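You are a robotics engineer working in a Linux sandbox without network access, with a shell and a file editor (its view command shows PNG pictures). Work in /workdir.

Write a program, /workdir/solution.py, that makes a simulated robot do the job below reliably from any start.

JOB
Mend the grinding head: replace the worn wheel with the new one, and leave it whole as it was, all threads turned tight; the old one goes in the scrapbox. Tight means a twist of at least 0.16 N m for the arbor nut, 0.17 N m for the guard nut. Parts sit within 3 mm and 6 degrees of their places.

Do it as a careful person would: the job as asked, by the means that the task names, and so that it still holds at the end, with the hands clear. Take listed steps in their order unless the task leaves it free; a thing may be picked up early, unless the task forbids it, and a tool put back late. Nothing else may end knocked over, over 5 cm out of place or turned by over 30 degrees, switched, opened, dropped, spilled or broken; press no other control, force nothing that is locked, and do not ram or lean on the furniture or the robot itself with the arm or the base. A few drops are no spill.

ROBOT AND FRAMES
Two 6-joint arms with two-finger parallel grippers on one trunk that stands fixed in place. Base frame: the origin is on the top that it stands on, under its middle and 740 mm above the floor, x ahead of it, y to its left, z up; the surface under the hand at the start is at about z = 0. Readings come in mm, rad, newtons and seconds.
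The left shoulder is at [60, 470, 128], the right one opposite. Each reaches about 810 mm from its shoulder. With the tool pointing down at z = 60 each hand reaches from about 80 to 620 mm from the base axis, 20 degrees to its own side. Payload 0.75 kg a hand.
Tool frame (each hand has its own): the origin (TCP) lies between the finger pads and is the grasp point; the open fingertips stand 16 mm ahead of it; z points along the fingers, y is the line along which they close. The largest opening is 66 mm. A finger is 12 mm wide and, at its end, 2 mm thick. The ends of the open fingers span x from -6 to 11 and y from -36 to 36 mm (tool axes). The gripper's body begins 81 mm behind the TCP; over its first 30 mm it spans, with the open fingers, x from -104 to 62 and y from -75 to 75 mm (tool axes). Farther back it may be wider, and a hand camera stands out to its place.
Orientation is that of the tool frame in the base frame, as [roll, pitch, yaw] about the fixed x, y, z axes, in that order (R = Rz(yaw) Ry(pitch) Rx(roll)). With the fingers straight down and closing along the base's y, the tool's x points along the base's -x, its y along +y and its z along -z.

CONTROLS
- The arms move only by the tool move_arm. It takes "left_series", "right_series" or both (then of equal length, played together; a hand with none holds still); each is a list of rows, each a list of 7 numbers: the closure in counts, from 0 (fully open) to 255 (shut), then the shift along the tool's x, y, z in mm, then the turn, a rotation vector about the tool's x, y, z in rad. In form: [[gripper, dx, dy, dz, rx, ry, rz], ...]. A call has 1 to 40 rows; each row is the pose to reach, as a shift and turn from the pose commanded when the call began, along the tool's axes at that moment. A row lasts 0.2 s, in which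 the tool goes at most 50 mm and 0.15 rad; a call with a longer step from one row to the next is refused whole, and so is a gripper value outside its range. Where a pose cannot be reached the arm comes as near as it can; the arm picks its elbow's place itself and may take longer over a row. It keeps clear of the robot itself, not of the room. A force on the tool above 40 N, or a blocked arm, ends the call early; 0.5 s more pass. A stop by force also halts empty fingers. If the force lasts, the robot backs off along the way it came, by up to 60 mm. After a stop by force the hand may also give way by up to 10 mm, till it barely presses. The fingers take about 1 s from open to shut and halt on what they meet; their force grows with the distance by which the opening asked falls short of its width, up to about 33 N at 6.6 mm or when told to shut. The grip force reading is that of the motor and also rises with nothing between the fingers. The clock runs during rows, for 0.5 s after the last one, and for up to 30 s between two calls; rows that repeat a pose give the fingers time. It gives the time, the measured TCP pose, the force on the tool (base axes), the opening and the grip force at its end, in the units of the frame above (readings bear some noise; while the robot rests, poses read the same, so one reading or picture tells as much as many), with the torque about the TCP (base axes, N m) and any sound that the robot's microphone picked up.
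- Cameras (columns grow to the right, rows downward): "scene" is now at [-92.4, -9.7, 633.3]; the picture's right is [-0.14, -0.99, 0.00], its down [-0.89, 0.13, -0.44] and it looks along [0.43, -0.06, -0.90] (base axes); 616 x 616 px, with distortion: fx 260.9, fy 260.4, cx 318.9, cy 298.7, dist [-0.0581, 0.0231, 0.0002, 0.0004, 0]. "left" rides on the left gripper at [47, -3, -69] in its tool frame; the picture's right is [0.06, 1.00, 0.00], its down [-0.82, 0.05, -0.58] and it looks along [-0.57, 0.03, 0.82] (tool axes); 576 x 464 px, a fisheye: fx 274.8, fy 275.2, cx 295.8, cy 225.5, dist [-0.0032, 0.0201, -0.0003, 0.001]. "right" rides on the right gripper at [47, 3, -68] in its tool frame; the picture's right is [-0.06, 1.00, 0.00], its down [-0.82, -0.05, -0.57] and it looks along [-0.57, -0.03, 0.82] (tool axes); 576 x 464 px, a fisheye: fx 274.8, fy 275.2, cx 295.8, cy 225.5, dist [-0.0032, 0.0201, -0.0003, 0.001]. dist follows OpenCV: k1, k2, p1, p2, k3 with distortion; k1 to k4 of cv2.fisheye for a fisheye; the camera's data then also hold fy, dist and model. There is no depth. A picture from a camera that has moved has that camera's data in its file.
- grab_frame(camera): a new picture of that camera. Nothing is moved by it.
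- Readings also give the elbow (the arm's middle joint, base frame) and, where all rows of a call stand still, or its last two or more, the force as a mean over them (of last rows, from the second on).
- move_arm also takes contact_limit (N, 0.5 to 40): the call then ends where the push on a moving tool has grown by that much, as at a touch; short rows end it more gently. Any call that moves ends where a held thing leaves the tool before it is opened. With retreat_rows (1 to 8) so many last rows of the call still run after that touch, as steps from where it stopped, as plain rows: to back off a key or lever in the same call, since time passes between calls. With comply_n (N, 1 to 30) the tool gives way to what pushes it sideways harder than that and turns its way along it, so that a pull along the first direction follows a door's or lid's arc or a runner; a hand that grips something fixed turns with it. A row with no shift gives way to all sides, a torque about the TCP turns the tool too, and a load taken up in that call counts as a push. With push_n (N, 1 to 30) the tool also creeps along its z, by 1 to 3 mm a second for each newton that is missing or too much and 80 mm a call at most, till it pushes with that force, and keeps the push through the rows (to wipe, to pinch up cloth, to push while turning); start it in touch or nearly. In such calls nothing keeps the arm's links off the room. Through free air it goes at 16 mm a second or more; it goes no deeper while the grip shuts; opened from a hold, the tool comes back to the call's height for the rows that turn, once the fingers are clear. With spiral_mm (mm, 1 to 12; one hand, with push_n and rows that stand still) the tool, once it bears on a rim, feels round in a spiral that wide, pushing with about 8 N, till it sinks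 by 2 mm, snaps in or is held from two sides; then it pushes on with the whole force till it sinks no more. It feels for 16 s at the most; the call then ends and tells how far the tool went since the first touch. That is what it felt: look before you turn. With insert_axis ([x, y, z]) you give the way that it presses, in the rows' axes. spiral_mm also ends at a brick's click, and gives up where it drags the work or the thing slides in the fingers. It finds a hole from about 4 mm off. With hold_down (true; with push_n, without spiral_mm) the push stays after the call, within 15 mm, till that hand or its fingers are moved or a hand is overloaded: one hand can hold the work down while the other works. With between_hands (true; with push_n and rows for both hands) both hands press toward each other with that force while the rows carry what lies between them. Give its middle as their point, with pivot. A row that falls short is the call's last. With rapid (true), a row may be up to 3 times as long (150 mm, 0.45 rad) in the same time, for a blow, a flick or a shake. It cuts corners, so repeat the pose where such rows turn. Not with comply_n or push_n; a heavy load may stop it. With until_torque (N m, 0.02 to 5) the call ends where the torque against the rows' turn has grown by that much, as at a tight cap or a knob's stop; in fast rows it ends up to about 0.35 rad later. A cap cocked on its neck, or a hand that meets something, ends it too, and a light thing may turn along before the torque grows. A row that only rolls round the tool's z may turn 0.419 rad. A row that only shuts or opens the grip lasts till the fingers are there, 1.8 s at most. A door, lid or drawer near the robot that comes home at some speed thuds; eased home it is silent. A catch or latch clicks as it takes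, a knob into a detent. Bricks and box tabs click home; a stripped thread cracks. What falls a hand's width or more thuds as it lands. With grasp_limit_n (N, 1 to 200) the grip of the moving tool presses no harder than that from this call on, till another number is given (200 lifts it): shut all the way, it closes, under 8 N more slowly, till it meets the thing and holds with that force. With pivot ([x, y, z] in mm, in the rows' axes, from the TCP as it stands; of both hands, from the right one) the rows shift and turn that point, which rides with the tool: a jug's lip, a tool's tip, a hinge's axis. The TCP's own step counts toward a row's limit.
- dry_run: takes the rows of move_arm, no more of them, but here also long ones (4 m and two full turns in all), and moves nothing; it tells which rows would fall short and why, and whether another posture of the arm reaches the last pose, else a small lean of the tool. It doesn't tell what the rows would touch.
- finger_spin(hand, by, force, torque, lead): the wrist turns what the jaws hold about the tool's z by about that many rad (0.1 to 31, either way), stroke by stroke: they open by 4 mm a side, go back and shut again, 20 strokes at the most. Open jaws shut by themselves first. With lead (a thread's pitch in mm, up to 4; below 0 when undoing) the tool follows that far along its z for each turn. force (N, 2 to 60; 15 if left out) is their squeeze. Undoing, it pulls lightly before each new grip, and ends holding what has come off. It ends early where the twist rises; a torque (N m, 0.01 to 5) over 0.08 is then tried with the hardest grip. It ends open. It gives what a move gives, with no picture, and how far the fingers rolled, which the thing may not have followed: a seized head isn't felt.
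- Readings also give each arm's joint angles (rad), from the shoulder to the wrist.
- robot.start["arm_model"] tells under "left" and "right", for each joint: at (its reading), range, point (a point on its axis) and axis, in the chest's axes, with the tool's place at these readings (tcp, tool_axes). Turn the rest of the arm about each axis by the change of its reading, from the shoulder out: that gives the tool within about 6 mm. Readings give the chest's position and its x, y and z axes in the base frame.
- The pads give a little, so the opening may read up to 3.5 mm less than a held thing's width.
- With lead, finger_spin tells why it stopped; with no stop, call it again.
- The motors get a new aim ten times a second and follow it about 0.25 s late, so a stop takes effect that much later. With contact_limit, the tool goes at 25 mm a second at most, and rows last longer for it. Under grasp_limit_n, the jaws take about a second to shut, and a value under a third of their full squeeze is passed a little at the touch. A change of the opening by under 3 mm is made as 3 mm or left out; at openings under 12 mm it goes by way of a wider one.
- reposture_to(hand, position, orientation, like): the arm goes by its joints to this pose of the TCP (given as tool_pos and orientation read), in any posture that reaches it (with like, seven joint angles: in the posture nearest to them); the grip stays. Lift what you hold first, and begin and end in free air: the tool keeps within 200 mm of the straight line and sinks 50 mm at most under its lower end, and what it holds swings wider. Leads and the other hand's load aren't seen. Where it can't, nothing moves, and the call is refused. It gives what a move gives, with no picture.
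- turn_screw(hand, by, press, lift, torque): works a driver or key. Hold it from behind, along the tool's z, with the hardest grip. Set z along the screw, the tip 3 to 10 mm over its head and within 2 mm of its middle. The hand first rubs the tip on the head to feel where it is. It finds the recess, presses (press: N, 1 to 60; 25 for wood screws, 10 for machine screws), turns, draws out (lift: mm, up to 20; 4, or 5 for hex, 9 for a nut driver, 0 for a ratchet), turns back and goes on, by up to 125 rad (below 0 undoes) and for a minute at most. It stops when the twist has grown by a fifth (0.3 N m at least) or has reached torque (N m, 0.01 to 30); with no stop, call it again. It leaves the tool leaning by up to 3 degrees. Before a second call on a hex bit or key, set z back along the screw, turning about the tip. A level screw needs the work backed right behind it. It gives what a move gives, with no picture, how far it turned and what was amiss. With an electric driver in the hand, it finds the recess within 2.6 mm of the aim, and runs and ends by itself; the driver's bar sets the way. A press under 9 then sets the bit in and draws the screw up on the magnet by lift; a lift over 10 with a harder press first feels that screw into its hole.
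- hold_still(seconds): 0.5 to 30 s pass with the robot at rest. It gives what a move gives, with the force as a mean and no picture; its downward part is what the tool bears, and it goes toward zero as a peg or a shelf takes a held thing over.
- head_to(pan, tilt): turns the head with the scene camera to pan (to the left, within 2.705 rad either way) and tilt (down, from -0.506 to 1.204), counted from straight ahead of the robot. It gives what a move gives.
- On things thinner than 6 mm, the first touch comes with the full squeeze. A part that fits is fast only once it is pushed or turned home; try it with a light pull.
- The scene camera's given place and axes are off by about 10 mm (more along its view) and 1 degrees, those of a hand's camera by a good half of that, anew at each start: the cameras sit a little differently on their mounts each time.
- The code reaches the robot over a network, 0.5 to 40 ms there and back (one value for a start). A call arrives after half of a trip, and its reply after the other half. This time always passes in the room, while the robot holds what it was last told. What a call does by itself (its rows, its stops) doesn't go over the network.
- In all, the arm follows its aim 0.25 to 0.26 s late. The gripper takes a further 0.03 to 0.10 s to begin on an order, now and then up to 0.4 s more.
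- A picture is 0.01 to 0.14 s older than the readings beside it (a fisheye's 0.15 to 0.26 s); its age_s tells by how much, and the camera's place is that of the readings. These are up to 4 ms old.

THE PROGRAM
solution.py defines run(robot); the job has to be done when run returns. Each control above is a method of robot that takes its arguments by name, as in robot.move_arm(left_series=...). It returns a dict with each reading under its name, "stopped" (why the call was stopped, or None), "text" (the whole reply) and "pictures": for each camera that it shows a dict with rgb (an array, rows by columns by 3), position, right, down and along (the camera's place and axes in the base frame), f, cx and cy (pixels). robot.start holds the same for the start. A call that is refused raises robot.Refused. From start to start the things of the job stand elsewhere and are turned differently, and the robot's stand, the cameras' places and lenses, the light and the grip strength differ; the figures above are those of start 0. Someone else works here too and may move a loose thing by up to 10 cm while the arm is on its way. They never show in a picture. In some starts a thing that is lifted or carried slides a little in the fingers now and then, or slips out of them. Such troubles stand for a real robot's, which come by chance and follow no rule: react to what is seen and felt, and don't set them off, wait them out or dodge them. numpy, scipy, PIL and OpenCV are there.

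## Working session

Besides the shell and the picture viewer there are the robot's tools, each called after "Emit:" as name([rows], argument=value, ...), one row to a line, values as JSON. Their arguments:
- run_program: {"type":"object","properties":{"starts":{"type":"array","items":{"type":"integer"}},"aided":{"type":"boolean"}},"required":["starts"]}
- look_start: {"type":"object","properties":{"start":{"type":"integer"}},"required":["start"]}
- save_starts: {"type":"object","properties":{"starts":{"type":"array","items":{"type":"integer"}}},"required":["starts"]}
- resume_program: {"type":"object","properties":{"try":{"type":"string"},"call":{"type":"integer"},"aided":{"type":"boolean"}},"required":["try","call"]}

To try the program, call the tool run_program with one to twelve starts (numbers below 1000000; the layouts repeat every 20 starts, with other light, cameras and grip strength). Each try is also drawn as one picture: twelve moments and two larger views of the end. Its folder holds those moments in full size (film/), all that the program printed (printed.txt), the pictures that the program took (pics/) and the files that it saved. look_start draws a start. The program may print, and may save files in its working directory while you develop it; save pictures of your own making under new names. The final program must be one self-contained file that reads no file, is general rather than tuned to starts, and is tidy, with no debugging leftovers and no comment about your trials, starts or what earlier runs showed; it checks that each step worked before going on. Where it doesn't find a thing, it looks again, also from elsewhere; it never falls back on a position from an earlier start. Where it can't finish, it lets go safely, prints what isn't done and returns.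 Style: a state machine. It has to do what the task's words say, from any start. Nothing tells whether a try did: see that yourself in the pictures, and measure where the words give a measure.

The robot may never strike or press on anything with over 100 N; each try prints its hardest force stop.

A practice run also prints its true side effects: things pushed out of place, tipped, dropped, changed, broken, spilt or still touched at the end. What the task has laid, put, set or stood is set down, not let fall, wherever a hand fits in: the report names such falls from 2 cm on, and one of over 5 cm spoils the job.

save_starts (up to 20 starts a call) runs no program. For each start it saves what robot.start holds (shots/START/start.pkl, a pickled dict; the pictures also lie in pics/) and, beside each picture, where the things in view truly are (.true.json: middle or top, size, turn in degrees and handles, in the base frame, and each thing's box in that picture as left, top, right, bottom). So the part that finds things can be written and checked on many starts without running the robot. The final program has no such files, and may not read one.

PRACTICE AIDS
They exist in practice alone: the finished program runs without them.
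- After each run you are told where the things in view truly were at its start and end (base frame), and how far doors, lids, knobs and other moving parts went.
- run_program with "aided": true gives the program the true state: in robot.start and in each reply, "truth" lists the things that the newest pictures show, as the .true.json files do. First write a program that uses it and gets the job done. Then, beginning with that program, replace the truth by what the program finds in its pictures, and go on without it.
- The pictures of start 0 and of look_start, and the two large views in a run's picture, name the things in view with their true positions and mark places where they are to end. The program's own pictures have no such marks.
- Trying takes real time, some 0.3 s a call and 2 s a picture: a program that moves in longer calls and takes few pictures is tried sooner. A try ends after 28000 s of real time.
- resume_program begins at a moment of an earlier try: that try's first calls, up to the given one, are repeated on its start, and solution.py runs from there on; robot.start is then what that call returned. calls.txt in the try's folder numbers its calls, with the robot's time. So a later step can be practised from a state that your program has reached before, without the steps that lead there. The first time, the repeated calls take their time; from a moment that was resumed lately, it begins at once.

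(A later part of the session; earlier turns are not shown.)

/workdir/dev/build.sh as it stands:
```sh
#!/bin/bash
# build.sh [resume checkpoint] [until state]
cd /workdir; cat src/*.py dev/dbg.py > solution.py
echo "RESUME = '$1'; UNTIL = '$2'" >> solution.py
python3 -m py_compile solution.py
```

```bash
cd /workdir; cat dev/dbg.py; cat dev/x8.py; cat dev/ed.py
```

```text
import pickle, time, traceback, functools
np.set_printoptions(precision=1, suppress=True, linewidth=220)
COUNT = [0]; CALLS = [0]; DEG = np.array([1, 1, 1, 57.3, 57.3, 57.3]); JOB = []; T0 = time.time()
def overlay(view, fit, name, s=2):
    im = cv2.resize(np.clip(view.image, 0, 255).astype(np.uint8)[..., ::-1], None, fx=s, fy=s, interpolation=cv2.INTER_CUBIC)
    if fit is not None and hasattr(fit, 'marks'):
        for p, o, w in zip(*fit.marks):
            cv2.circle(im, tuple(int(v) for v in (p + 0.5) * s * 16 - 8), 16, (0, 255, 0) if abs(o) < 1.3 and w > 0.3 else (255, 255, 0) if w > 0.3 else (255, 0, 255), -1, cv2.LINE_AA, 4)
    COUNT[0] += 1
    cv2.imwrite(f'v{COUNT[0]:03d}.jpg', im, [cv2.IMWRITE_JPEG_QUALITY, 85])
    return COUNT[0]
LAST = {}; STATE = ['']
import builtins, glob, os, re
def print(*a, **k):
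    builtins.print(*a, file=open('log.txt', 'a')); builtins.print(*a, file=open('steps.txt', 'a'))
    if re.match(r"[A-Za-z]", str(a[0])): builtins.print(' '.join(map(str, a))[:110 if 'Crash' not in str(a[0]) else 300])
_call = Link.call
def _logged(self, control, **arguments):
    reply = _call(self, control, **arguments); CALLS[0] += 1
    if control == 'grab_frame': LAST['pic'] = dict(reply['pictures'][arguments['camera']]); LAST['truth'] = reply.get('truth')
    if control != 'grab_frame' and JOB:
        for a in JOB[0].cell.arms:
            rows = arguments.get(a.side + '_series')
            if rows or arguments.get('hand') == a.side:
                T = a.pose(); extra = {k: v for k, v in arguments.items() if 'series' not in k}
                builtins.print(f"    c{CALLS[0]} t{reply['t']} {len(rows or [])}r {np.round(rows[-1], 2).tolist() if rows else control} {extra or ''} -> {a.side[0].upper()}{T[:3, 3]} w{a.wrist(T):.2f} tilt{np.degrees(slant(T)):.1f} F{a.read('contact_force')} M{a.read('torque')[2]} o{a.read('opening')} g{a.read('gripper_force')}", reply.get('sound') or '', file=open('steps.txt', 'a'))
                if not rows or re.search('sound|hear|click|thud|crack', reply['text']): builtins.print('      TEXT', reply['text'].replace('\n', '; '), file=open('steps.txt', 'a'))
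    if reply.get('stopped'): print('   STOPPED', CALLS[0], reply['stopped'][:150])
    return reply
Link.call = _logged
def say(a):
    T = a.pose(); return f"{a.side[0].upper()}{T[:3, 3]} yaw{np.degrees(heading(T)):.0f} tilt{np.degrees(slant(T)):.1f} F{a.read('contact_force')} o{a.read('opening')}"
def short(p): return ''.join(w[:2] for w in p.name.split())
def true_of(cell, part):
    tr = LAST.get('truth'); g = [t for t in (getattr(cell, 'truth0', None) or []) if t['name'] == 'wheel guard']
    if not tr or not g: return ''
    key = {'guard': 'wheel guard', 'flange': 'outer flange', 'board': 'guard board'}.get(part.name, part.name.replace('left ', '').replace('right ', ''))
    here = (part.holder.pose() @ part.pose if part.holder else part.pose)
    c = [(np.array(t['centre']) - [*g[0]['centre'][:2], 0], t) for t in tr if t['name'] == key and 'centre' in t]
    if not c: return ''
    lo, hi = part.cloud.min(0), part.cloud.max(0); mid = apply(here, (lo + hi) / 2)
    c, t = min(c, key=lambda x: norm(x[0] - mid)); return f" true-est{c - mid} tilt{t.get('tilt')}"
_fit = Fit.__init__; _edges = View.find_edges
def find_edges(self, pixels, *a):
    r = _edges(self, pixels, *a); LAST['marks'] = (pixels, *r); return r
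View.find_edges = find_edges
def fit_init(self, view, poses, shown, *a, **k):
    LAST['marks'] = None
    _fit(self, view, poses, shown, *a, **k)
    if LAST['marks'] is not None: self.marks = LAST['marks']
    if len(shown) == 1 and list(shown)[0].holder: LAST.setdefault('held', []).append(self)
Fit.__init__ = fit_init
_adopt = Sight.adopt
def adopt(sight, fit, ok):
    _adopt(sight, fit, ok); view, arm, part, self = sight.view, sight.arm, sight.part, JOB[0].cell; p = arm.load
    hf = min(LAST['held'], key=lambda f: norm(difference(arm.mount @ f.poses[p], p.pose))) if LAST.get('held') and p else None
    LAST['held'] = []
    if hf is not None and hasattr(hf, 'marks') and hasattr(fit, 'marks'): fit.marks = [np.concatenate(x) for x in zip(fit.marks, hf.marks)]
    n = overlay(view, fit, '')
    anchors = sight.anchors
    def show(p):
        T = pose(DOWN, [0, 0, 0]) @ p.pose if p.holder else p.pose
        return f"{p.pose[:3, 3]} h{np.degrees(heading(T)):.0f} t{np.degrees(tilt(T)):.0f}"
    print(f'  look{n} c{CALLS[0]} {say(arm)} d{fit.shift * DEG} anch{fit.share(*anchors):.2f}/{sum(fit.expected[p] for p in anchors)}', *[f'\n      {short(p)} {f.found.get(p)}/{f.expected.get(p)} {show(p)}{true_of(self, p)}' for p, f in ((part, fit), (arm.load, hf)) if p is not None and p.pose is not None and f is not None], '' if ok or part is None else 'NOT OK')
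    pickle.dump(dict(pic=LAST['pic'], truth=LAST.get('truth'), truth0=getattr(self, 'truth0', None), tool=arm.pose(), side=arm.side, sought=[part.name] if part else [], seated=[p.name for p in self.parts if p.seated], camera=fit.camera, guess=view.camera, spread=sight.spread, mount=arm.mount, opening=arm.read('opening'), held=arm.load and arm.load.name, gripped=arm.load and arm.load.gripped, base=self.base, poses={p.name: (fit.camera @ fit.poses[p] if p.holder else fit.poses[p]) for p in fit.poses}), open(f'v{n:03d}.pkl', 'wb'))
Sight.adopt = adopt
def slant(T): return np.arccos(min(1, abs(T[2, 2])))
_pull = Job.pull_up
def pull_up(self, arm, nut):
    c = CALLS[0]; r = _pull(self, arm, nut); print(f'   pull_up {nut.name} {r:.2f} in {CALLS[0] - c}'); return r
Job.pull_up = pull_up
_rec = Cell.recognise
def recognise(self, view, part, *a, **k):
    ok = _rec(self, view, part, *a, **k); print('  recognise', part.name, ok, None if part.pose is None else untwist(part.pose) * DEG, true_of(self, part) if ok else ''); return ok
Cell.recognise = recognise
_lower = Arm.lower
def lower(self, *a, **k):
    c = CALLS[0]; trace = []; mv = self.move
    def move(*a, **k):
        mv(*a, **k); trace.append(f"{self.pose()[2, 3]:.1f}:{self.read('contact_force')[2]:.0f}")
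    self.move = move
    try: r = _lower(self, *a, **k)
    finally: del self.move
    print(f'  lower over {r:.1f}', ' '.join(trace), say(self)); return r
Arm.lower = lower
SEENAS = []
_examine = Cell.examine
def examine(self, piece):
    ok = _examine(self, piece)
    SEENAS.append(round(np.degrees(abs(tilt(piece.pose)))) if ok else '?'); print(f' Examined {ok} {piece.middle(piece.pose)} h{np.degrees(heading(piece.pose)):.0f} t{np.degrees(tilt(piece.pose)):.0f}{true_of(self, piece)}'); return ok
Cell.examine = examine
_choose = Job.choose_grasp
def choose_grasp(self, piece, arms):
    arm, tool, opening = _choose(self, piece, arms)
    print(f'  grasp {arm.side} h{np.degrees(heading(tool)):.0f} lean{np.degrees(tilt(tool[:3, :3] @ DOWN)):.0f} w{arm.wrist(tool):.1f} o{opening} room{self.cell.room(tool, opening, self.cell.obstacles(piece)):.0f}'); return arm, tool, opening
Job.choose_grasp = choose_grasp
_changes = Cell.changes
def changes(self):
    spots = _changes(self); print(' Changes', *[s[:2, 3].round() for s in spots])
    pickle.dump(dict(snapshot(JOB[0]), pic=LAST['pic'], truth=LAST.get('truth'), arm_model=self.link.robot.start['arm_model']), open(f'ch{CALLS[0]}.pkl', 'wb')); return spots
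Cell.changes = changes
def snapshot(job):
    c = job.cell; idx = lambda p: None if p is None else c.parts.index(p)
    return dict(readings={k: v for k, v in c.link.readings.items() if k not in ('pictures', 'text')}, base=c.base, scene_mount=c.scene_mount, first=c.first_scene and (c.first_scene[0].astype(np.float16), {idx(p): T for p, T in c.first_scene[1].items()}), truth0=getattr(c, 'truth0', None), count=COUNT[0], calls=CALLS[0], arms=[{k: (idx(v) if k == 'load' else v) for k, v in a.__dict__.items() if k != 'link'} for a in c.arms],
                parts=[{k: (v and c.arms.index(v) + 1 if k == 'holder' else v) for k, v in p.__dict__.items() if k in ('pose', 'holder', 'seated', 'lost', 'gripped')} for p in c.parts])
def restore(job, d):
    c = job.cell; c.base = d['base']; c.scene_mount = d.get('scene_mount', np.eye(4)); c.truth0 = d['truth0']; c.first_scene = d.get('first') and (d['first'][0].astype(np.float32), {c.parts[i]: T for i, T in d['first'][1].items()}); COUNT[0] = d['count']; CALLS[0] = d['calls']
    for a, k in zip(c.arms, d['arms']): a.__dict__.update(k); a.load = None if k['load'] is None else c.parts[k['load']]
    for p, k in zip(c.parts, d['parts']): p.__dict__.update(k); p.holder = c.arms[k['holder'] - 1] if k['holder'] else None
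def run(robot):
    state = 'survey'
    resumed = robot.start['t'] > 0
    if resumed:
        cks = [pickle.load(open(f, 'rb')) for f in glob.glob(f'/workdir/runs/{RESUME}*/ck*.pkl')]
        d = min(cks, key=lambda d: sum(norm(np.array(d['readings'][k]) - robot.start[k]) for k in ('left_tool_pos', 'right_tool_pos')) + 0.1 * abs(d['readings']['t'] - robot.start['t']))
        robot.start.setdefault('arm_model', d['arm_model'])
    job = Job(robot); job.cell.truth0 = robot.start.get('truth'); JOB.append(job)
    if resumed: restore(job, d); state = d['state']
    def wrapped(name, action):
        def act(*a):
            STATE[0] = name
            print(f"== {name} c{CALLS[0]} t{job.cell.link.readings['t']} real{time.time() - T0:.0f} cpu{time.process_time():.0f}")
            pickle.dump(dict(snapshot(job), state=name, arm_model=robot.start['arm_model']), open(f'ck{CALLS[0]}.pkl', 'wb'))
            if name in UNTIL.split(','): raise KeyboardInterrupt
            return action(*a)
        return act
    job.states = {k: (wrapped(k, v[0]), *v[1:]) for k, v in job.states.items()}
    try: job.run(state)
    except KeyboardInterrupt: pass
    except Exception: print(' ' + traceback.format_exc()); print('Crash ' + traceback.format_exc()[-260:].replace('\n', ' '))
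    print(f"END c{CALLS[0]} real{time.time() - T0:.0f}")

# drop practice: pieces are let fall on purpose during a lift or a carry
PLAN = {}; LIFTS = [0]
def rng_of(cell):
    if 'rng' not in PLAN:
        rng = PLAN['rng'] = np.random.default_rng(int(abs(cell.base[0, 3] * 1e4)) % 100000 + SEED)
        PLAN['left'] = dict.fromkeys(rng.choice(STATES, NDROPS, replace=False), 1)
    return PLAN['rng']
def fall(arm, how):
    piece = arm.load
    piece.pose, piece.holder, piece.lost, arm.load = arm.pose() @ piece.pose, None, True, None
    arm.aim_fingers(piece.width + 8); arm.send([[arm.closure, 0, 0, 0, 0, 0, 0]] * 3)
    SEENAS.clear(); print(f' DROP {piece.name} {how} at {piece.pose[:3, 3]} c{CALLS[0]}'); PLAN['open'] = (piece, CALLS[0])
    raise Trouble(f'let fall ({how})')
def due(job, arm, chance):
    rng = rng_of(job.cell)
    if PLAN['left'].get(STATE[0]) and rng.uniform() < chance:
        PLAN['left'][STATE[0]] -= 1
        return rng
_draw = Job.draw_up
def draw_up(self, arm, height):
    rng = due(self, arm, 1 if arm.load is self.cell.guard else LIFT_SHARE)
    if rng:
        arm.lift(rng.uniform(0.3, 1) * height); fall(arm, 'lift')
    _draw(self, arm, height)
Job.draw_up = draw_up
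_bring = Job.bring
def bring(self, arm, place, height):
    rng = due(self, arm, 1)
    if rng:
        way = self.cell.route(arm, shifted(self.tool_at(arm, place, height), z=height))
        frames = [f for a, b in zip([arm.pose()] + way, way) for f in arm.line(a, b, 22)]
        self.cell.travel(arm, arm.pose()); arm.move(*frames[:int(rng.uniform(0.05, 1.0) * len(frames)) + 1]); fall(arm, 'carry')
    _bring(self, arm, place, height)
Job.bring = bring
_take = Job.take
def take(self, piece, *goals):
    arm = _take(self, piece, *goals)
    if 'open' in PLAN: print(f"GOT {short(piece)} in {CALLS[0] - PLAN.pop('open')[1]} {SEENAS} {true_of(self.cell, piece)[-7:]}")
    return arm
Job.take = take
STATES = ['left guard nut off', 'right guard nut off', 'guard off', 'arbor nut off', 'flange off', 'worn wheel in the scrapbox', 'new wheel on', 'flange on', 'arbor nut on', 'guard on', 'right guard nut on', 'left guard nut on']
SEED = 0; NDROPS = 4; LIFT_SHARE = 0.25
def sub(path, old, new):
    path = '/workdir/src/' + path
    s = open(path).read(); assert s.count(old) == 1, (path, old[:60], s.count(old)); open(path, 'w').write(s.replace(old, new))
def between(path, a, b, new):
    path = '/workdir/src/' + path
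    s = open(path).read(); i = s.index(a); j = s.index(b, i) if b else len(s); open(path, 'w').write(s[:i] + new + s[j:])
```

```bash
cd /workdir; cp -r src src_026b; bash dev/build.sh; cat dev/x8.py >> solution.py; echo "SEED=1; NDROPS=3" >> solution.py; python3 -m py_compile solution.py && echo ok; df -h /workdir | tail -1; du -sh runs
```

```text
ok
/dev/vda        252G  8.8G   73G  11% /
7.3G	runs
```

Emit:
run_program(starts=[8,9,11,14,15,16,18,19,0,1,2,5], aided=true)

```text
start 8: the program ran to its end; ended at 718 s after 361 calls; force stops 0; side effects: none; picture: runs/027_start8/film.png
truly, at the start (base frame, mm): wheel guard middle [255.0, 65.0, 90.0], turned -90.0 degrees; new wheel middle [360.0, -25.0, 10.0], turned 170.0 degrees; guard nut middle [255.0, 139.0, 118.0], turned -90.0 degrees; guard nut middle [255.0, -9.0, 118.0], turned -90.0 degrees; worn wheel middle [255.0, 65.0, 55.0], turned -90.0 degrees; scrapbox top [303.0, -166.0, 4.0], turned -131.0 degrees; guard rest middle [341.0, 315.0, 42.0], turned -90.0 degrees; scrapbox middle [303.0, -166.0, 18.0], turned -131.0 degrees; wheel change leaflet middle [532.0, -47.0, 133.0], turned -97.0 degrees; guard board middle [305.0, 315.0, 9.0], turned -90.0 degrees
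truly, at the end (base frame, mm): wheel guard middle [341.0, 319.0, 59.0], turned -90.0 degrees; new wheel middle [360.0, -25.0, 10.0], turned 170.0 degrees; outer flange middle [354.0, 143.0, 6.0], turned -99.0 degrees; arbor nut middle [355.0, 81.0, 8.0], turned -101.0 degrees; guard nut middle [159.0, 142.0, 9.0], turned -18.0 degrees; guard nut middle [191.0, -143.0, 9.0], turned -92.0 degrees; worn wheel middle [116.0, -157.0, 10.0], turned -159.0 degrees; scrapbox top [303.0, -166.0, 4.0], turned -131.0 degrees; guard rest middle [341.0, 315.0, 42.0], turned -90.0 degrees; guard board middle [305.0, 315.0, 9.0], turned -90.0 degrees; scrapbox middle [303.0, -166.0, 18.0], turned -131.0 degrees
right guard nut off: let fall (carry)
GOT rigunu in 24 [0] ] tilt1
guard off: let fall (lift)
GOT gu in 15 [] ] tilt1
worn wheel in the scrapbox: there is no room for the hand to set the worn wheel down
worn wheel in the scrapbox: there is no room for the hand to set the worn wheel down
worn wheel in the scrapbox: there is no room for the hand to set the worn wheel down
worn wheel in the scrapbox: there is no room for the hand to set the worn wheel down
worn wheel in the scrapbox: there is no room for the hand to set the worn wheel down
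worn wheel in the scrapbox: there is no room for the hand to set the worn wheel down
Not done: worn wheel in the scrapbox, new wheel on, flange on, arbor nut on, guard on, right guard nut on, lef
END c361 real1168

start 9: the program ran to its end; ended at 610 s after 330 calls; force stops 0; side effects: none; picture: runs/027_start9/film.png
truly, at the start (base frame, mm): wheel guard middle [255.0, 65.0, 90.0], turned -90.0 degrees; new wheel middle [304.0, -85.0, 10.0], turned 15.0 degrees; guard nut middle [255.0, 139.0, 118.0], turned -90.0 degrees; guard nut middle [255.0, -9.0, 118.0], turned -90.0 degrees; worn wheel middle [255.0, 65.0, 55.0], turned -90.0 degrees; scrapbox top [136.0, -180.0, 4.0], turned -73.0 degrees; guard rest middle [341.0, 315.0, 42.0], turned -90.0 degrees; guard board middle [305.0, 315.0, 9.0], turned -90.0 degrees; scrapbox middle [136.0, -180.0, 18.0], turned -73.0 degrees; wheel change leaflet middle [567.0, -24.0, 133.0], turned -98.0 degrees
truly, at the end (base frame, mm): wheel guard middle [344.0, 312.0, 59.0], turned -90.0 degrees; new wheel middle [304.0, -85.0, 10.0], turned 15.0 degrees; outer flange middle [366.0, 143.0, 6.0], turned -97.0 degrees; arbor nut middle [352.0, 83.0, 8.0], turned -105.0 degrees; guard nut middle [155.0, 140.0, 9.0], turned -17.0 degrees; guard nut middle [250.0, -128.0, 9.0], turned -127.0 degrees; worn wheel middle [127.0, 80.0, 10.0], turned -101.0 degrees; scrapbox top [136.0, -180.0, 4.0], turned -73.0 degrees; guard rest middle [341.0, 315.0, 42.0], turned -90.0 degrees; guard board middle [305.0, 315.0, 9.0], turned -90.0 degrees; scrapbox middle [136.0, -180.0, 18.0], turned -73.0 degrees
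worn wheel in the scrapbox: there is no room for the hand to set the worn wheel down
worn wheel in the scrapbox: there is no room for the hand to set the worn wheel down
worn wheel in the scrapbox: there is no room for the hand to set the worn wheel down
worn wheel in the scrapbox: there is no room for the hand to set the worn wheel down
worn wheel in the scrapbox: there is no room for the hand to set the worn wheel down
worn wheel in the scrapbox: there is no room for the hand to set the worn wheel down
Not done: worn wheel in the scrapbox, new wheel on, flange on, arbor nut on, guard on, right guard nut on, lef
END c330 real1020

start 11: the program ran to its end; ended at 620 s after 318 calls; force stops 0; side effects: none; picture: runs/027_start11/film.png
truly, at the start (base frame, mm): wheel guard middle [255.0, 15.0, 90.0], turned -90.0 degrees; new wheel middle [257.0, -162.0, 10.0], turned -136.0 degrees; guard nut middle [255.0, 89.0, 118.0], turned -90.0 degrees; guard nut middle [255.0, -59.0, 118.0], turned -90.0 degrees; worn wheel middle [255.0, 15.0, 55.0], turned -90.0 degrees; scrapbox top [258.0, -303.0, 4.0], turned -74.0 degrees; wheel change leaflet middle [504.0, -93.0, 133.0], turned -105.0 degrees; guard rest middle [341.0, 265.0, 42.0], turned -90.0 degrees; scrapbox middle [258.0, -303.0, 18.0], turned -74.0 degrees; guard board middle [305.0, 265.0, 9.0], turned -90.0 degrees
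truly, at the end (base frame, mm): wheel guard middle [343.0, 268.0, 59.0], turned -90.0 degrees; new wheel middle [257.0, -162.0, 10.0], turned -136.0 degrees; outer flange middle [155.0, 144.0, 6.0], turned -140.0 degrees; arbor nut middle [394.0, 52.0, 8.0], turned -38.0 degrees; guard nut middle [351.0, 82.0, 9.0], turned -12.0 degrees; guard nut middle [332.0, -128.0, 9.0], turned -136.0 degrees; worn wheel middle [363.0, -67.0, 10.0], turned 0.0 degrees; scrapbox top [258.0, -303.0, 4.0], turned -74.0 degrees; guard rest middle [341.0, 265.0, 42.0], turned -90.0 degrees; scrapbox middle [258.0, -303.0, 18.0], turned -74.0 degrees; guard board middle [305.0, 265.0, 9.0], turned -90.0 degrees; wheel change leaflet middle [504.0, -93.0, 133.0], turned -105.0 degrees
left guard nut off: let fall (lift)
left guard nut off: the left arm was stopped: stopped in row 7 (left hand): the held thing left the tool; the 
GOT legunu in 34 [] ] tilt0
worn wheel in the scrapbox: there is no room for the hand to set the worn wheel down
worn wheel in the scrapbox: there is no room for the hand to set the worn wheel down
worn wheel in the scrapbox: there is no room for the hand to set the worn wheel down
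worn wheel in the scrapbox: there is no room for the hand to set the worn wheel down
worn wheel in the scrapbox: there is no room for the hand to set the worn wheel down
worn wheel in the scrapbox: there is no room for the hand to set the worn wheel down
Not done: worn wheel in the scrapbox, new wheel on, flange on, arbor nut on, guard on, right guard nut on, lef
END c318 real1028

start 14: the program ran to its end; ended at 765 s after 375 calls; force stops 0; side effects: none; picture: runs/027_start14/film.png
truly, at the start (base frame, mm): wheel guard middle [255.0, 65.0, 90.0], turned -90.0 degrees; new wheel middle [113.0, -35.0, 10.0], turned -141.0 degrees; guard nut middle [255.0, 139.0, 118.0], turned -90.0 degrees; guard nut middle [255.0, -9.0, 118.0], turned -90.0 degrees; worn wheel middle [255.0, 65.0, 55.0], turned -90.0 degrees; scrapbox top [192.0, -226.0, 4.0], turned -157.0 degrees; scrapbox middle [192.0, -226.0, 18.0], turned -157.0 degrees; guard rest middle [341.0, 315.0, 42.0], turned -90.0 degrees; guard board middle [305.0, 315.0, 9.0], turned -90.0 degrees; wheel change leaflet middle [594.0, -58.0, 133.0], turned -91.0 degrees
truly, at the end (base frame, mm): wheel guard middle [344.0, 316.0, 59.0], turned -90.0 degrees; new wheel middle [113.0, -35.0, 10.0], turned -141.0 degrees; outer flange middle [359.0, 147.0, 6.0], turned -90.0 degrees; arbor nut middle [359.0, 87.0, 8.0], turned -86.0 degrees; guard nut middle [163.0, 148.0, 9.0], turned -11.0 degrees; guard nut middle [297.0, -108.0, 9.0], turned 20.0 degrees; worn wheel middle [74.0, -152.0, 10.0], turned -70.0 degrees; scrapbox top [192.0, -226.0, 4.0], turned -157.0 degrees; guard rest middle [341.0, 315.0, 42.0], turned -90.0 degrees; guard board middle [305.0, 315.0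, 9.0], turned -90.0 degrees; scrapbox middle [192.0, -226.0, 18.0], turned -157.0 degrees
guard off: let fall (lift)
GOT gu in 15 [] ] tilt1
worn wheel in the scrapbox: let fall (carry)
GOT wowh in 52 ['?', 0] ] tilt0
worn wheel in the scrapbox: there is no room for the hand to set the worn wheel down
worn wheel in the scrapbox: there is no room for the hand to set the worn wheel down
worn wheel in the scrapbox: there is no room for the hand to set the worn wheel down
worn wheel in the scrapbox: there is no room for the hand to set the worn wheel down
worn wheel in the scrapbox: there is no room for the hand to set the worn wheel down
Not done: worn wheel in the scrapbox, new wheel on, flange on, arbor nut on, guard on, right guard nut on, lef
END c375 real1221

start 15: the program ran to its end; ended at 620 s after 319 calls; force stops 0; side effects: none; picture: runs/027_start15/film.png
truly, at the start (base frame, mm): wheel guard middle [205.0, 15.0, 90.0], turned -90.0 degrees; new wheel middle [290.0, -139.0, 10.0], turned -13.0 degrees; guard nut middle [205.0, 89.0, 118.0], turned -90.0 degrees; guard nut middle [205.0, -59.0, 118.0], turned -90.0 degrees; worn wheel middle [205.0, 15.0, 55.0], turned -90.0 degrees; scrapbox top [216.0, -280.0, 4.0], turned -69.0 degrees; guard rest middle [291.0, 265.0, 42.0], turned -90.0 degrees; scrapbox middle [216.0, -280.0, 18.0], turned -69.0 degrees; wheel change leaflet middle [536.0, -67.0, 133.0], turned -83.0 degrees; guard board middle [255.0, 265.0, 9.0], turned -90.0 degrees
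truly, at the end (base frame, mm): wheel guard middle [292.0, 265.0, 59.0], turned -90.0 degrees; new wheel middle [290.0, -139.0, 10.0], turned -13.0 degrees; outer flange middle [107.0, 161.0, 6.0], turned -119.0 degrees; arbor nut middle [315.0, 106.0, 8.0], turned -92.0 degrees; guard nut middle [208.0, 194.0, 19.0], turned -95.0 degrees; guard nut middle [170.0, -134.0, 9.0], turned -123.0 degrees; worn wheel middle [349.0, -76.0, 10.0], turned -110.0 degrees; scrapbox top [216.0, -280.0, 4.0], turned -69.0 degrees; guard rest middle [291.0, 265.0, 42.0], turned -90.0 degrees; scrapbox middle [216.0, -280.0, 18.0], turned -69.0 degrees; guard board middle [255.0, 265.0, 9.0], turned -90.0 degrees; wheel change leaflet middle [536.0, -67.0, 133.0], turned -83.0 degrees
flange off: let fall (carry)
GOT fl in 19 [0] ] tilt0
worn wheel in the scrapbox: there is no room for the hand to set the worn wheel down
worn wheel in the scrapbox: there is no room for the hand to set the worn wheel down
worn wheel in the scrapbox: there is no room for the hand to set the worn wheel down
worn wheel in the scrapbox: there is no room for the hand to set the worn wheel down
worn wheel in the scrapbox: there is no room for the hand to set the worn wheel down
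worn wheel in the scrapbox: there is no room for the hand to set the worn wheel down
Not done: worn wheel in the scrapbox, new wheel on, flange on, arbor nut on, guard on, right guard nut on, lef
END c319 real1046

start 16: the program ran to its end; ended at 762 s after 377 calls; force stops 0; side effects: none; picture: runs/027_start16/film.png
truly, at the start (base frame, mm): wheel guard middle [255.0, 65.0, 90.0], turned -90.0 degrees; new wheel middle [372.0, 33.0, 10.0], turned -177.0 degrees; guard nut middle [255.0, 139.0, 118.0], turned -90.0 degrees; guard nut middle [255.0, -9.0, 118.0], turned -90.0 degrees; worn wheel middle [255.0, 65.0, 55.0], turned -90.0 degrees; scrapbox top [144.0, -143.0, 4.0], turned 53.0 degrees; guard rest middle [341.0, 315.0, 42.0], turned -90.0 degrees; scrapbox middle [144.0, -143.0, 18.0], turned 53.0 degrees; wheel change leaflet middle [540.0, 71.0, 133.0], turned -90.0 degrees; guard board middle [305.0, 315.0, 9.0], turned -90.0 degrees
truly, at the end (base frame, mm): wheel guard middle [343.0, 317.0, 59.0], turned -90.0 degrees; new wheel middle [372.0, 33.0, 10.0], turned -177.0 degrees; outer flange middle [257.0, 241.0, 16.0], turned -31.0 degrees; arbor nut middle [138.0, 147.0, 8.0], turned -58.0 degrees; guard nut middle [348.0, 137.0, 9.0], turned 117.0 degrees; guard nut middle [276.0, -120.0, 9.0], turned -125.0 degrees; worn wheel middle [109.0, 90.0, 10.0], turned -99.0 degrees; scrapbox top [144.0, -143.0, 4.0], turned 53.0 degrees; guard rest middle [341.0, 315.0, 42.0], turned -90.0 degrees; guard board middle [305.0, 315.0, 9.0], turned -90.0 degrees; scrapbox middle [144.0, -143.0, 18.0], turned 53.0 degrees
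guard off: let fall (lift)
GOT gu in 14 [] ] tilt2
arbor nut off: let fall (carry)
GOT arnu in 33 ['?', 0] ] tilt1
worn wheel in the scrapbox: there is no room for the hand to set the worn wheel down
worn wheel in the scrapbox: there is no room for the hand to set the worn wheel down
worn wheel in the scrapbox: there is no room for the hand to set the worn wheel down
worn wheel in the scrapbox: there is no room for the hand to set the worn wheel down
worn wheel in the scrapbox: there is no room for the hand to set the worn wheel down
worn wheel in the scrapbox: there is no room for the hand to set the worn wheel down
Not done: worn wheel in the scrapbox, new wheel on, flange on, arbor nut on, guard on, right guard nut on, lef
END c377 real1235

start 18: the program ran to its end; ended at 947 s after 435 calls; force stops 0; side effects: none; picture: runs/027_start18/film.png
truly, at the start (base frame, mm): wheel guard middle [255.0, 15.0, 90.0], turned -90.0 degrees; new wheel middle [139.0, -56.0, 10.0], turned -94.0 degrees; guard nut middle [255.0, 89.0, 118.0], turned -90.0 degrees; guard nut middle [255.0, -59.0, 118.0], turned -90.0 degrees; worn wheel middle [255.0, 15.0, 55.0], turned -90.0 degrees; scrapbox top [299.0, -226.0, 4.0], turned 66.0 degrees; guard rest middle [341.0, 265.0, 42.0], turned -90.0 degrees; scrapbox middle [299.0, -226.0, 18.0], turned 66.0 degrees; guard board middle [305.0, 265.0, 9.0], turned -90.0 degrees; wheel change leaflet middle [576.0, -79.0, 133.0], turned -89.0 degrees
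truly, at the end (base frame, mm): wheel guard middle [343.0, 265.0, 59.0], turned -90.0 degrees; new wheel middle [139.0, -56.0, 10.0], turned -94.0 degrees; outer flange middle [153.0, 155.0, 6.0], turned -49.0 degrees; arbor nut middle [396.0, 68.0, 8.0], turned 149.0 degrees; guard nut middle [350.0, 97.0, 9.0], turned -19.0 degrees; guard nut middle [202.0, -142.0, 9.0], turned -162.0 degrees; worn wheel middle [367.0, -82.0, 10.0], turned -126.0 degrees; scrapbox top [299.0, -226.0, 4.0], turned 66.0 degrees; guard rest middle [341.0, 265.0, 42.0], turned -90.0 degrees; guard board middle [305.0, 265.0, 9.0], turned -90.0 degrees; scrapbox middle [299.0, -226.0, 18.0], turned 66.0 degrees
left guard nut off: let fall (lift)
left guard nut off: the left arm was stopped: stopped in row 8 (left hand): the held thing left the tool; the 
GOT legunu in 31 [] ] tilt0
arbor nut off: let fall (carry)
arbor nut off: the arbor nut slipped out of the fingers
GOT arnu in 107 [180, 85, 0] ] tilt0
flange off: let fall (carry)
GOT fl in 18 [0] ] tilt0
worn wheel in the scrapbox: there is no room for the hand to set the worn wheel down
worn wheel in the scrapbox: there is no room for the hand to set the worn wheel down
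worn wheel in the scrapbox: there is no room for the hand to set the worn wheel down
worn wheel in the scrapbox: there is no room for the hand to set the worn wheel down
worn wheel in the scrapbox: there is no room for the hand to set the worn wheel down
worn wheel in the scrapbox: there is no room for the hand to set the worn wheel down
the worn wheel slipped out of the fingers
Not done: worn wheel in the scrapbox, new wheel on, flange on, arbor nut on, guard on, right guard nut on, lef
END c435 real1404

start 19: the program ran to its end; ended at 574 s after 290 calls; force stops 5, the hardest at 46 N; side effects: none; picture: runs/027_start19/film.png
truly, at the start (base frame, mm): wheel guard middle [255.0, 65.0, 90.0], turned -90.0 degrees; new wheel middle [274.0, -120.0, 10.0], turned -158.0 degrees; guard nut middle [255.0, 139.0, 118.0], turned -90.0 degrees; guard nut middle [255.0, -9.0, 118.0], turned -90.0 degrees; worn wheel middle [255.0, 65.0, 55.0], turned -90.0 degrees; scrapbox top [242.0, -263.0, 4.0], turned -120.0 degrees; guard rest middle [341.0, 315.0, 42.0], turned -90.0 degrees; guard board middle [305.0, 315.0, 9.0], turned -90.0 degrees; scrapbox middle [242.0, -263.0, 18.0], turned -120.0 degrees; wheel change leaflet middle [555.0, 65.0, 133.0], turned -96.0 degrees
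truly, at the end (base frame, mm): wheel guard middle [341.0, 308.0, 59.0], turned -88.0 degrees; new wheel middle [274.0, -120.0, 10.0], turned -158.0 degrees; outer flange middle [255.0, 65.0, 70.0], turned -90.0 degrees; arbor nut middle [302.0, 183.0, 15.0], turned 180.0 degrees; guard nut middle [384.0, 182.0, 9.0], turned -159.0 degrees; guard nut middle [347.0, -87.0, 9.0], turned -94.0 degrees; worn wheel middle [255.0, 65.0, 55.0], turned -90.0 degrees; scrapbox top [242.0, -263.0, 4.0], turned -120.0 degrees; guard rest middle [341.0, 307.0, 42.0], turned -88.0 degrees; guard board middle [305.0, 306.0, 9.0], turned -88.0 degrees; scrapbox middle [242.0, -263.0, 18.0], turned -120.0 degrees
arbor nut off: let fall (carry)
arbor nut off: the left arm was stopped: stopped in row 2 (left hand): the force on the tool passed its limit 
arbor nut off: the left arm was stopped: stopped in row 2 (left hand): the force on the tool passed its limit 
arbor nut off: the left arm was stopped: stopped in row 2 (left hand): the force on the tool passed its limit 
arbor nut off: the left arm was stopped: stopped in row 2 (left hand): the force on the tool passed its limit 
arbor nut off: the left arm was stopped: stopped in row 2 (left hand): the force on the tool passed its limit 
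Not done: arbor nut off, flange off, worn wheel in the scrapbox, new wheel on, flange on, arbor nut on, guard 
END c290 real911

start 0: the program ran to its end; ended at 958 s after 466 calls; force stops 0; side effects: none; picture: runs/027_start0/film.png
truly, at the start (base frame, mm): wheel guard middle [255.0, 65.0, 90.0], turned -90.0 degrees; new wheel middle [133.0, -8.0, 10.0], turned 102.0 degrees; guard nut middle [255.0, 139.0, 118.0], turned -90.0 degrees; guard nut middle [255.0, -9.0, 118.0], turned -90.0 degrees; worn wheel middle [255.0, 65.0, 55.0], turned -90.0 degrees; scrapbox top [221.0, -203.0, 4.0], turned -104.0 degrees; guard rest middle [341.0, 315.0, 42.0], turned -90.0 degrees; guard board middle [305.0, 315.0, 9.0], turned -90.0 degrees; scrapbox middle [221.0, -203.0, 18.0], turned -104.0 degrees; wheel change leaflet middle [560.0, 46.0, 133.0], turned -91.0 degrees
truly, at the end (base frame, mm): wheel guard middle [342.0, 313.0, 59.0], turned -91.0 degrees; new wheel middle [133.0, -8.0, 10.0], turned 102.0 degrees; outer flange middle [360.0, 134.0, 6.0], turned -85.0 degrees; arbor nut middle [375.0, 75.0, 8.0], turned -169.0 degrees; guard nut middle [254.0, 238.0, 19.0], turned -161.0 degrees; guard nut middle [303.0, -105.0, 9.0], turned 129.0 degrees; worn wheel middle [135.0, 89.0, 10.0], turned 0.0 degrees; scrapbox top [221.0, -203.0, 4.0], turned -104.0 degrees; guard rest middle [341.0, 315.0, 42.0], turned -90.0 degrees; guard board middle [305.0, 315.0, 9.0], turned -90.0 degrees; scrapbox middle [221.0, -203.0, 18.0], turned -104.0 degrees
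right guard nut off: the right guard nut slipped out of the fingers
right guard nut off: the right arm was stopped: stopped in row 7 (right hand): the held thing left the tool; t
arbor nut off: the arbor nut slipped out of the fingers
arbor nut off: the left hand finds no free way
flange off: let fall (carry)
GOT fl in 16 [0] ] tilt0
worn wheel in the scrapbox: let fall (lift)
GOT wowh in 47 [] ] tilt0
worn wheel in the scrapbox: there is no room for the hand to set the worn wheel down
worn wheel in the scrapbox: there is no room for the hand to set the worn wheel down
worn wheel in the scrapbox: there is no room for the hand to set the worn wheel down
worn wheel in the scrapbox: there is no room for the hand to set the worn wheel down
worn wheel in the scrapbox: there is no room for the hand to set the worn wheel down
Not done: worn wheel in the scrapbox, new wheel on, flange on, arbor nut on, guard on, right guard nut on, lef
END c466 real1415

start 1: the program ran to its end; ended at 861 s after 417 calls; force stops 0; side effects: none; picture: runs/027_start1/film.png
truly, at the start (base frame, mm): wheel guard middle [255.0, 65.0, 90.0], turned -90.0 degrees; new wheel middle [145.0, -85.0, 10.0], turned -84.0 degrees; guard nut middle [255.0, 139.0, 118.0], turned -90.0 degrees; guard nut middle [255.0, -9.0, 118.0], turned -90.0 degrees; worn wheel middle [255.0, 65.0, 55.0], turned -90.0 degrees; scrapbox top [181.0, -243.0, 4.0], turned -78.0 degrees; guard rest middle [341.0, 315.0, 42.0], turned -90.0 degrees; guard board middle [305.0, 315.0, 9.0], turned -90.0 degrees; scrapbox middle [181.0, -243.0, 18.0], turned -78.0 degrees; wheel change leaflet middle [567.0, -19.0, 133.0], turned -89.0 degrees
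truly, at the end (base frame, mm): wheel guard middle [343.0, 314.0, 59.0], turned -90.0 degrees; new wheel middle [145.0, -85.0, 10.0], turned -84.0 degrees; outer flange middle [361.0, 149.0, 6.0], turned -79.0 degrees; arbor nut middle [154.0, 151.0, 8.0], turned 78.0 degrees; guard nut middle [376.0, 90.0, 9.0], turned 151.0 degrees; guard nut middle [301.0, -105.0, 9.0], turned 23.0 degrees; worn wheel middle [122.0, 90.0, 10.0], turned 70.0 degrees; scrapbox top [181.0, -243.0, 4.0], turned -78.0 degrees; guard rest middle [341.0, 315.0, 42.0], turned -90.0 degrees; guard board middle [305.0, 315.0, 9.0], turned -90.0 degrees; scrapbox middle [181.0, -243.0, 18.0], turned -78.0 degrees
left guard nut off: let fall (carry)
GOT legunu in 61 [91, 0] ] tilt0
guard off: let fall (lift)
GOT gu in 14 [] ] tilt1
worn wheel in the scrapbox: there is no room for the hand to set the worn wheel down
worn wheel in the scrapbox: there is no room for the hand to set the worn wheel down
worn wheel in the scrapbox: there is no room for the hand to set the worn wheel down
worn wheel in the scrapbox: there is no room for the hand to set the worn wheel down
worn wheel in the scrapbox: there is no room for the hand to set the worn wheel down
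worn wheel in the scrapbox: there is no room for the hand to set the worn wheel down
Not done: worn wheel in the scrapbox, new wheel on, flange on, arbor nut on, guard on, right guard nut on, lef
END c417 real1274

start 2: the program ran to its end; ended at 727 s after 384 calls; force stops 0; side effects: none; picture: runs/027_start2/film.png
truly, at the start (base frame, mm): wheel guard middle [255.0, 65.0, 90.0], turned -90.0 degrees; new wheel middle [132.0, 61.0, 10.0], turned -66.0 degrees; guard nut middle [255.0, 139.0, 118.0], turned -90.0 degrees; guard nut middle [255.0, -9.0, 118.0], turned -90.0 degrees; worn wheel middle [255.0, 65.0, 55.0], turned -90.0 degrees; scrapbox top [219.0, -191.0, 4.0], turned 120.0 degrees; guard rest middle [341.0, 315.0, 42.0], turned -90.0 degrees; scrapbox middle [219.0, -191.0, 18.0], turned 120.0 degrees; guard board middle [305.0, 315.0, 9.0], turned -90.0 degrees; wheel change leaflet middle [565.0, -38.0, 133.0], turned -91.0 degrees
truly, at the end (base frame, mm): wheel guard middle [342.0, 315.0, 59.0], turned -90.0 degrees; new wheel middle [132.0, 61.0, 10.0], turned -66.0 degrees; outer flange middle [155.0, 153.0, 6.0], turned 137.0 degrees; arbor nut middle [365.0, 82.0, 8.0], turned -50.0 degrees; guard nut middle [352.0, 139.0, 9.0], turned 163.0 degrees; guard nut middle [338.0, -144.0, 9.0], turned -63.0 degrees; worn wheel middle [410.0, -55.0, 10.0], turned 13.0 degrees; scrapbox top [219.0, -191.0, 4.0], turned 120.0 degrees; wheel change leaflet middle [565.0, -38.0, 133.0], turned -91.0 degrees; guard rest middle [341.0, 315.0, 42.0], turned -90.0 degrees; guard board middle [305.0, 315.0, 9.0], turned -90.0 degrees; scrapbox middle [219.0, -191.0, 18.0], turned 120.0 degrees
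right guard nut off: the right guard nut is not where it was set down
flange off: let fall (carry)
GOT fl in 15 [] ] tilt0
worn wheel in the scrapbox: there is no room for the hand to set the worn wheel down
worn wheel in the scrapbox: there is no room for the hand to set the worn wheel down
worn wheel in the scrapbox: there is no room for the hand to set the worn wheel down
worn wheel in the scrapbox: there is no room for the hand to set the worn wheel down
worn wheel in the scrapbox: there is no room for the hand to set the worn wheel down
worn wheel in the scrapbox: there is no room for the hand to set the worn wheel down
the worn wheel slipped out of the fingers
row 1 steps farther than a row can; nothing moved
Not done: worn wheel in the scrapbox, new wheel on, flange on, arbor nut on, guard on, right guard nut on, lef
END c383 real1159

start 5: the program ran to its end; ended at 506 s after 262 calls; force stops 0; side effects: worn wheel is still touched; picture: runs/027_start5/film.png
truly, at the start (base frame, mm): wheel guard middle [255.0, -35.0, 90.0], turned -90.0 degrees; new wheel middle [164.0, -45.0, 10.0], turned 168.0 degrees; guard nut middle [255.0, 39.0, 118.0], turned -90.0 degrees; guard nut middle [255.0, -109.0, 118.0], turned -90.0 degrees; worn wheel middle [255.0, -35.0, 55.0], turned -90.0 degrees; scrapbox top [192.0, -233.0, 4.0], turned 71.0 degrees; guard rest middle [341.0, 215.0, 42.0], turned -90.0 degrees; scrapbox middle [192.0, -233.0, 18.0], turned 71.0 degrees; guard board middle [305.0, 215.0, 9.0], turned -90.0 degrees; wheel change leaflet middle [601.0, -125.0, 133.0], turned -84.0 degrees
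truly, at the end (base frame, mm): wheel guard middle [341.0, 216.0, 59.0], turned -90.0 degrees; new wheel middle [164.0, -45.0, 10.0], turned 168.0 degrees; outer flange middle [415.0, -47.0, 6.0], turned -69.0 degrees; arbor nut middle [354.0, -94.0, 8.0], turned 99.0 degrees; guard nut middle [248.0, 148.0, 19.0], turned -143.0 degrees; guard nut middle [324.0, -167.0, 9.0], turned 9.0 degrees; worn wheel middle [254.0, -37.0, 103.0], turned -90.0 degrees; scrapbox top [192.0, -233.0, 4.0], turned 71.0 degrees; scrapbox middle [192.0, -233.0, 18.0], turned 71.0 degrees; guard rest middle [341.0, 215.0, 42.0], turned -90.0 degrees; guard board middle [305.0, 215.0, 9.0], turned -90.0 degrees; wheel change leaflet middle [601.0, -125.0, 133.0], turned -84.0 degrees
Crash                              ~~~~~~~^^^^^^^^^^^^^^^^^^^^^^^^^^^^^^^^^^^^^^^^^^^^   File "solution.py", line 63, in shifted     return pose(frame[:3, :3], frame[:3, 3] + [x, y, z])                 ~~~~~^^^^^^^^ TypeError: 'NoneType' object is not subscriptable 
END c262 real763
```

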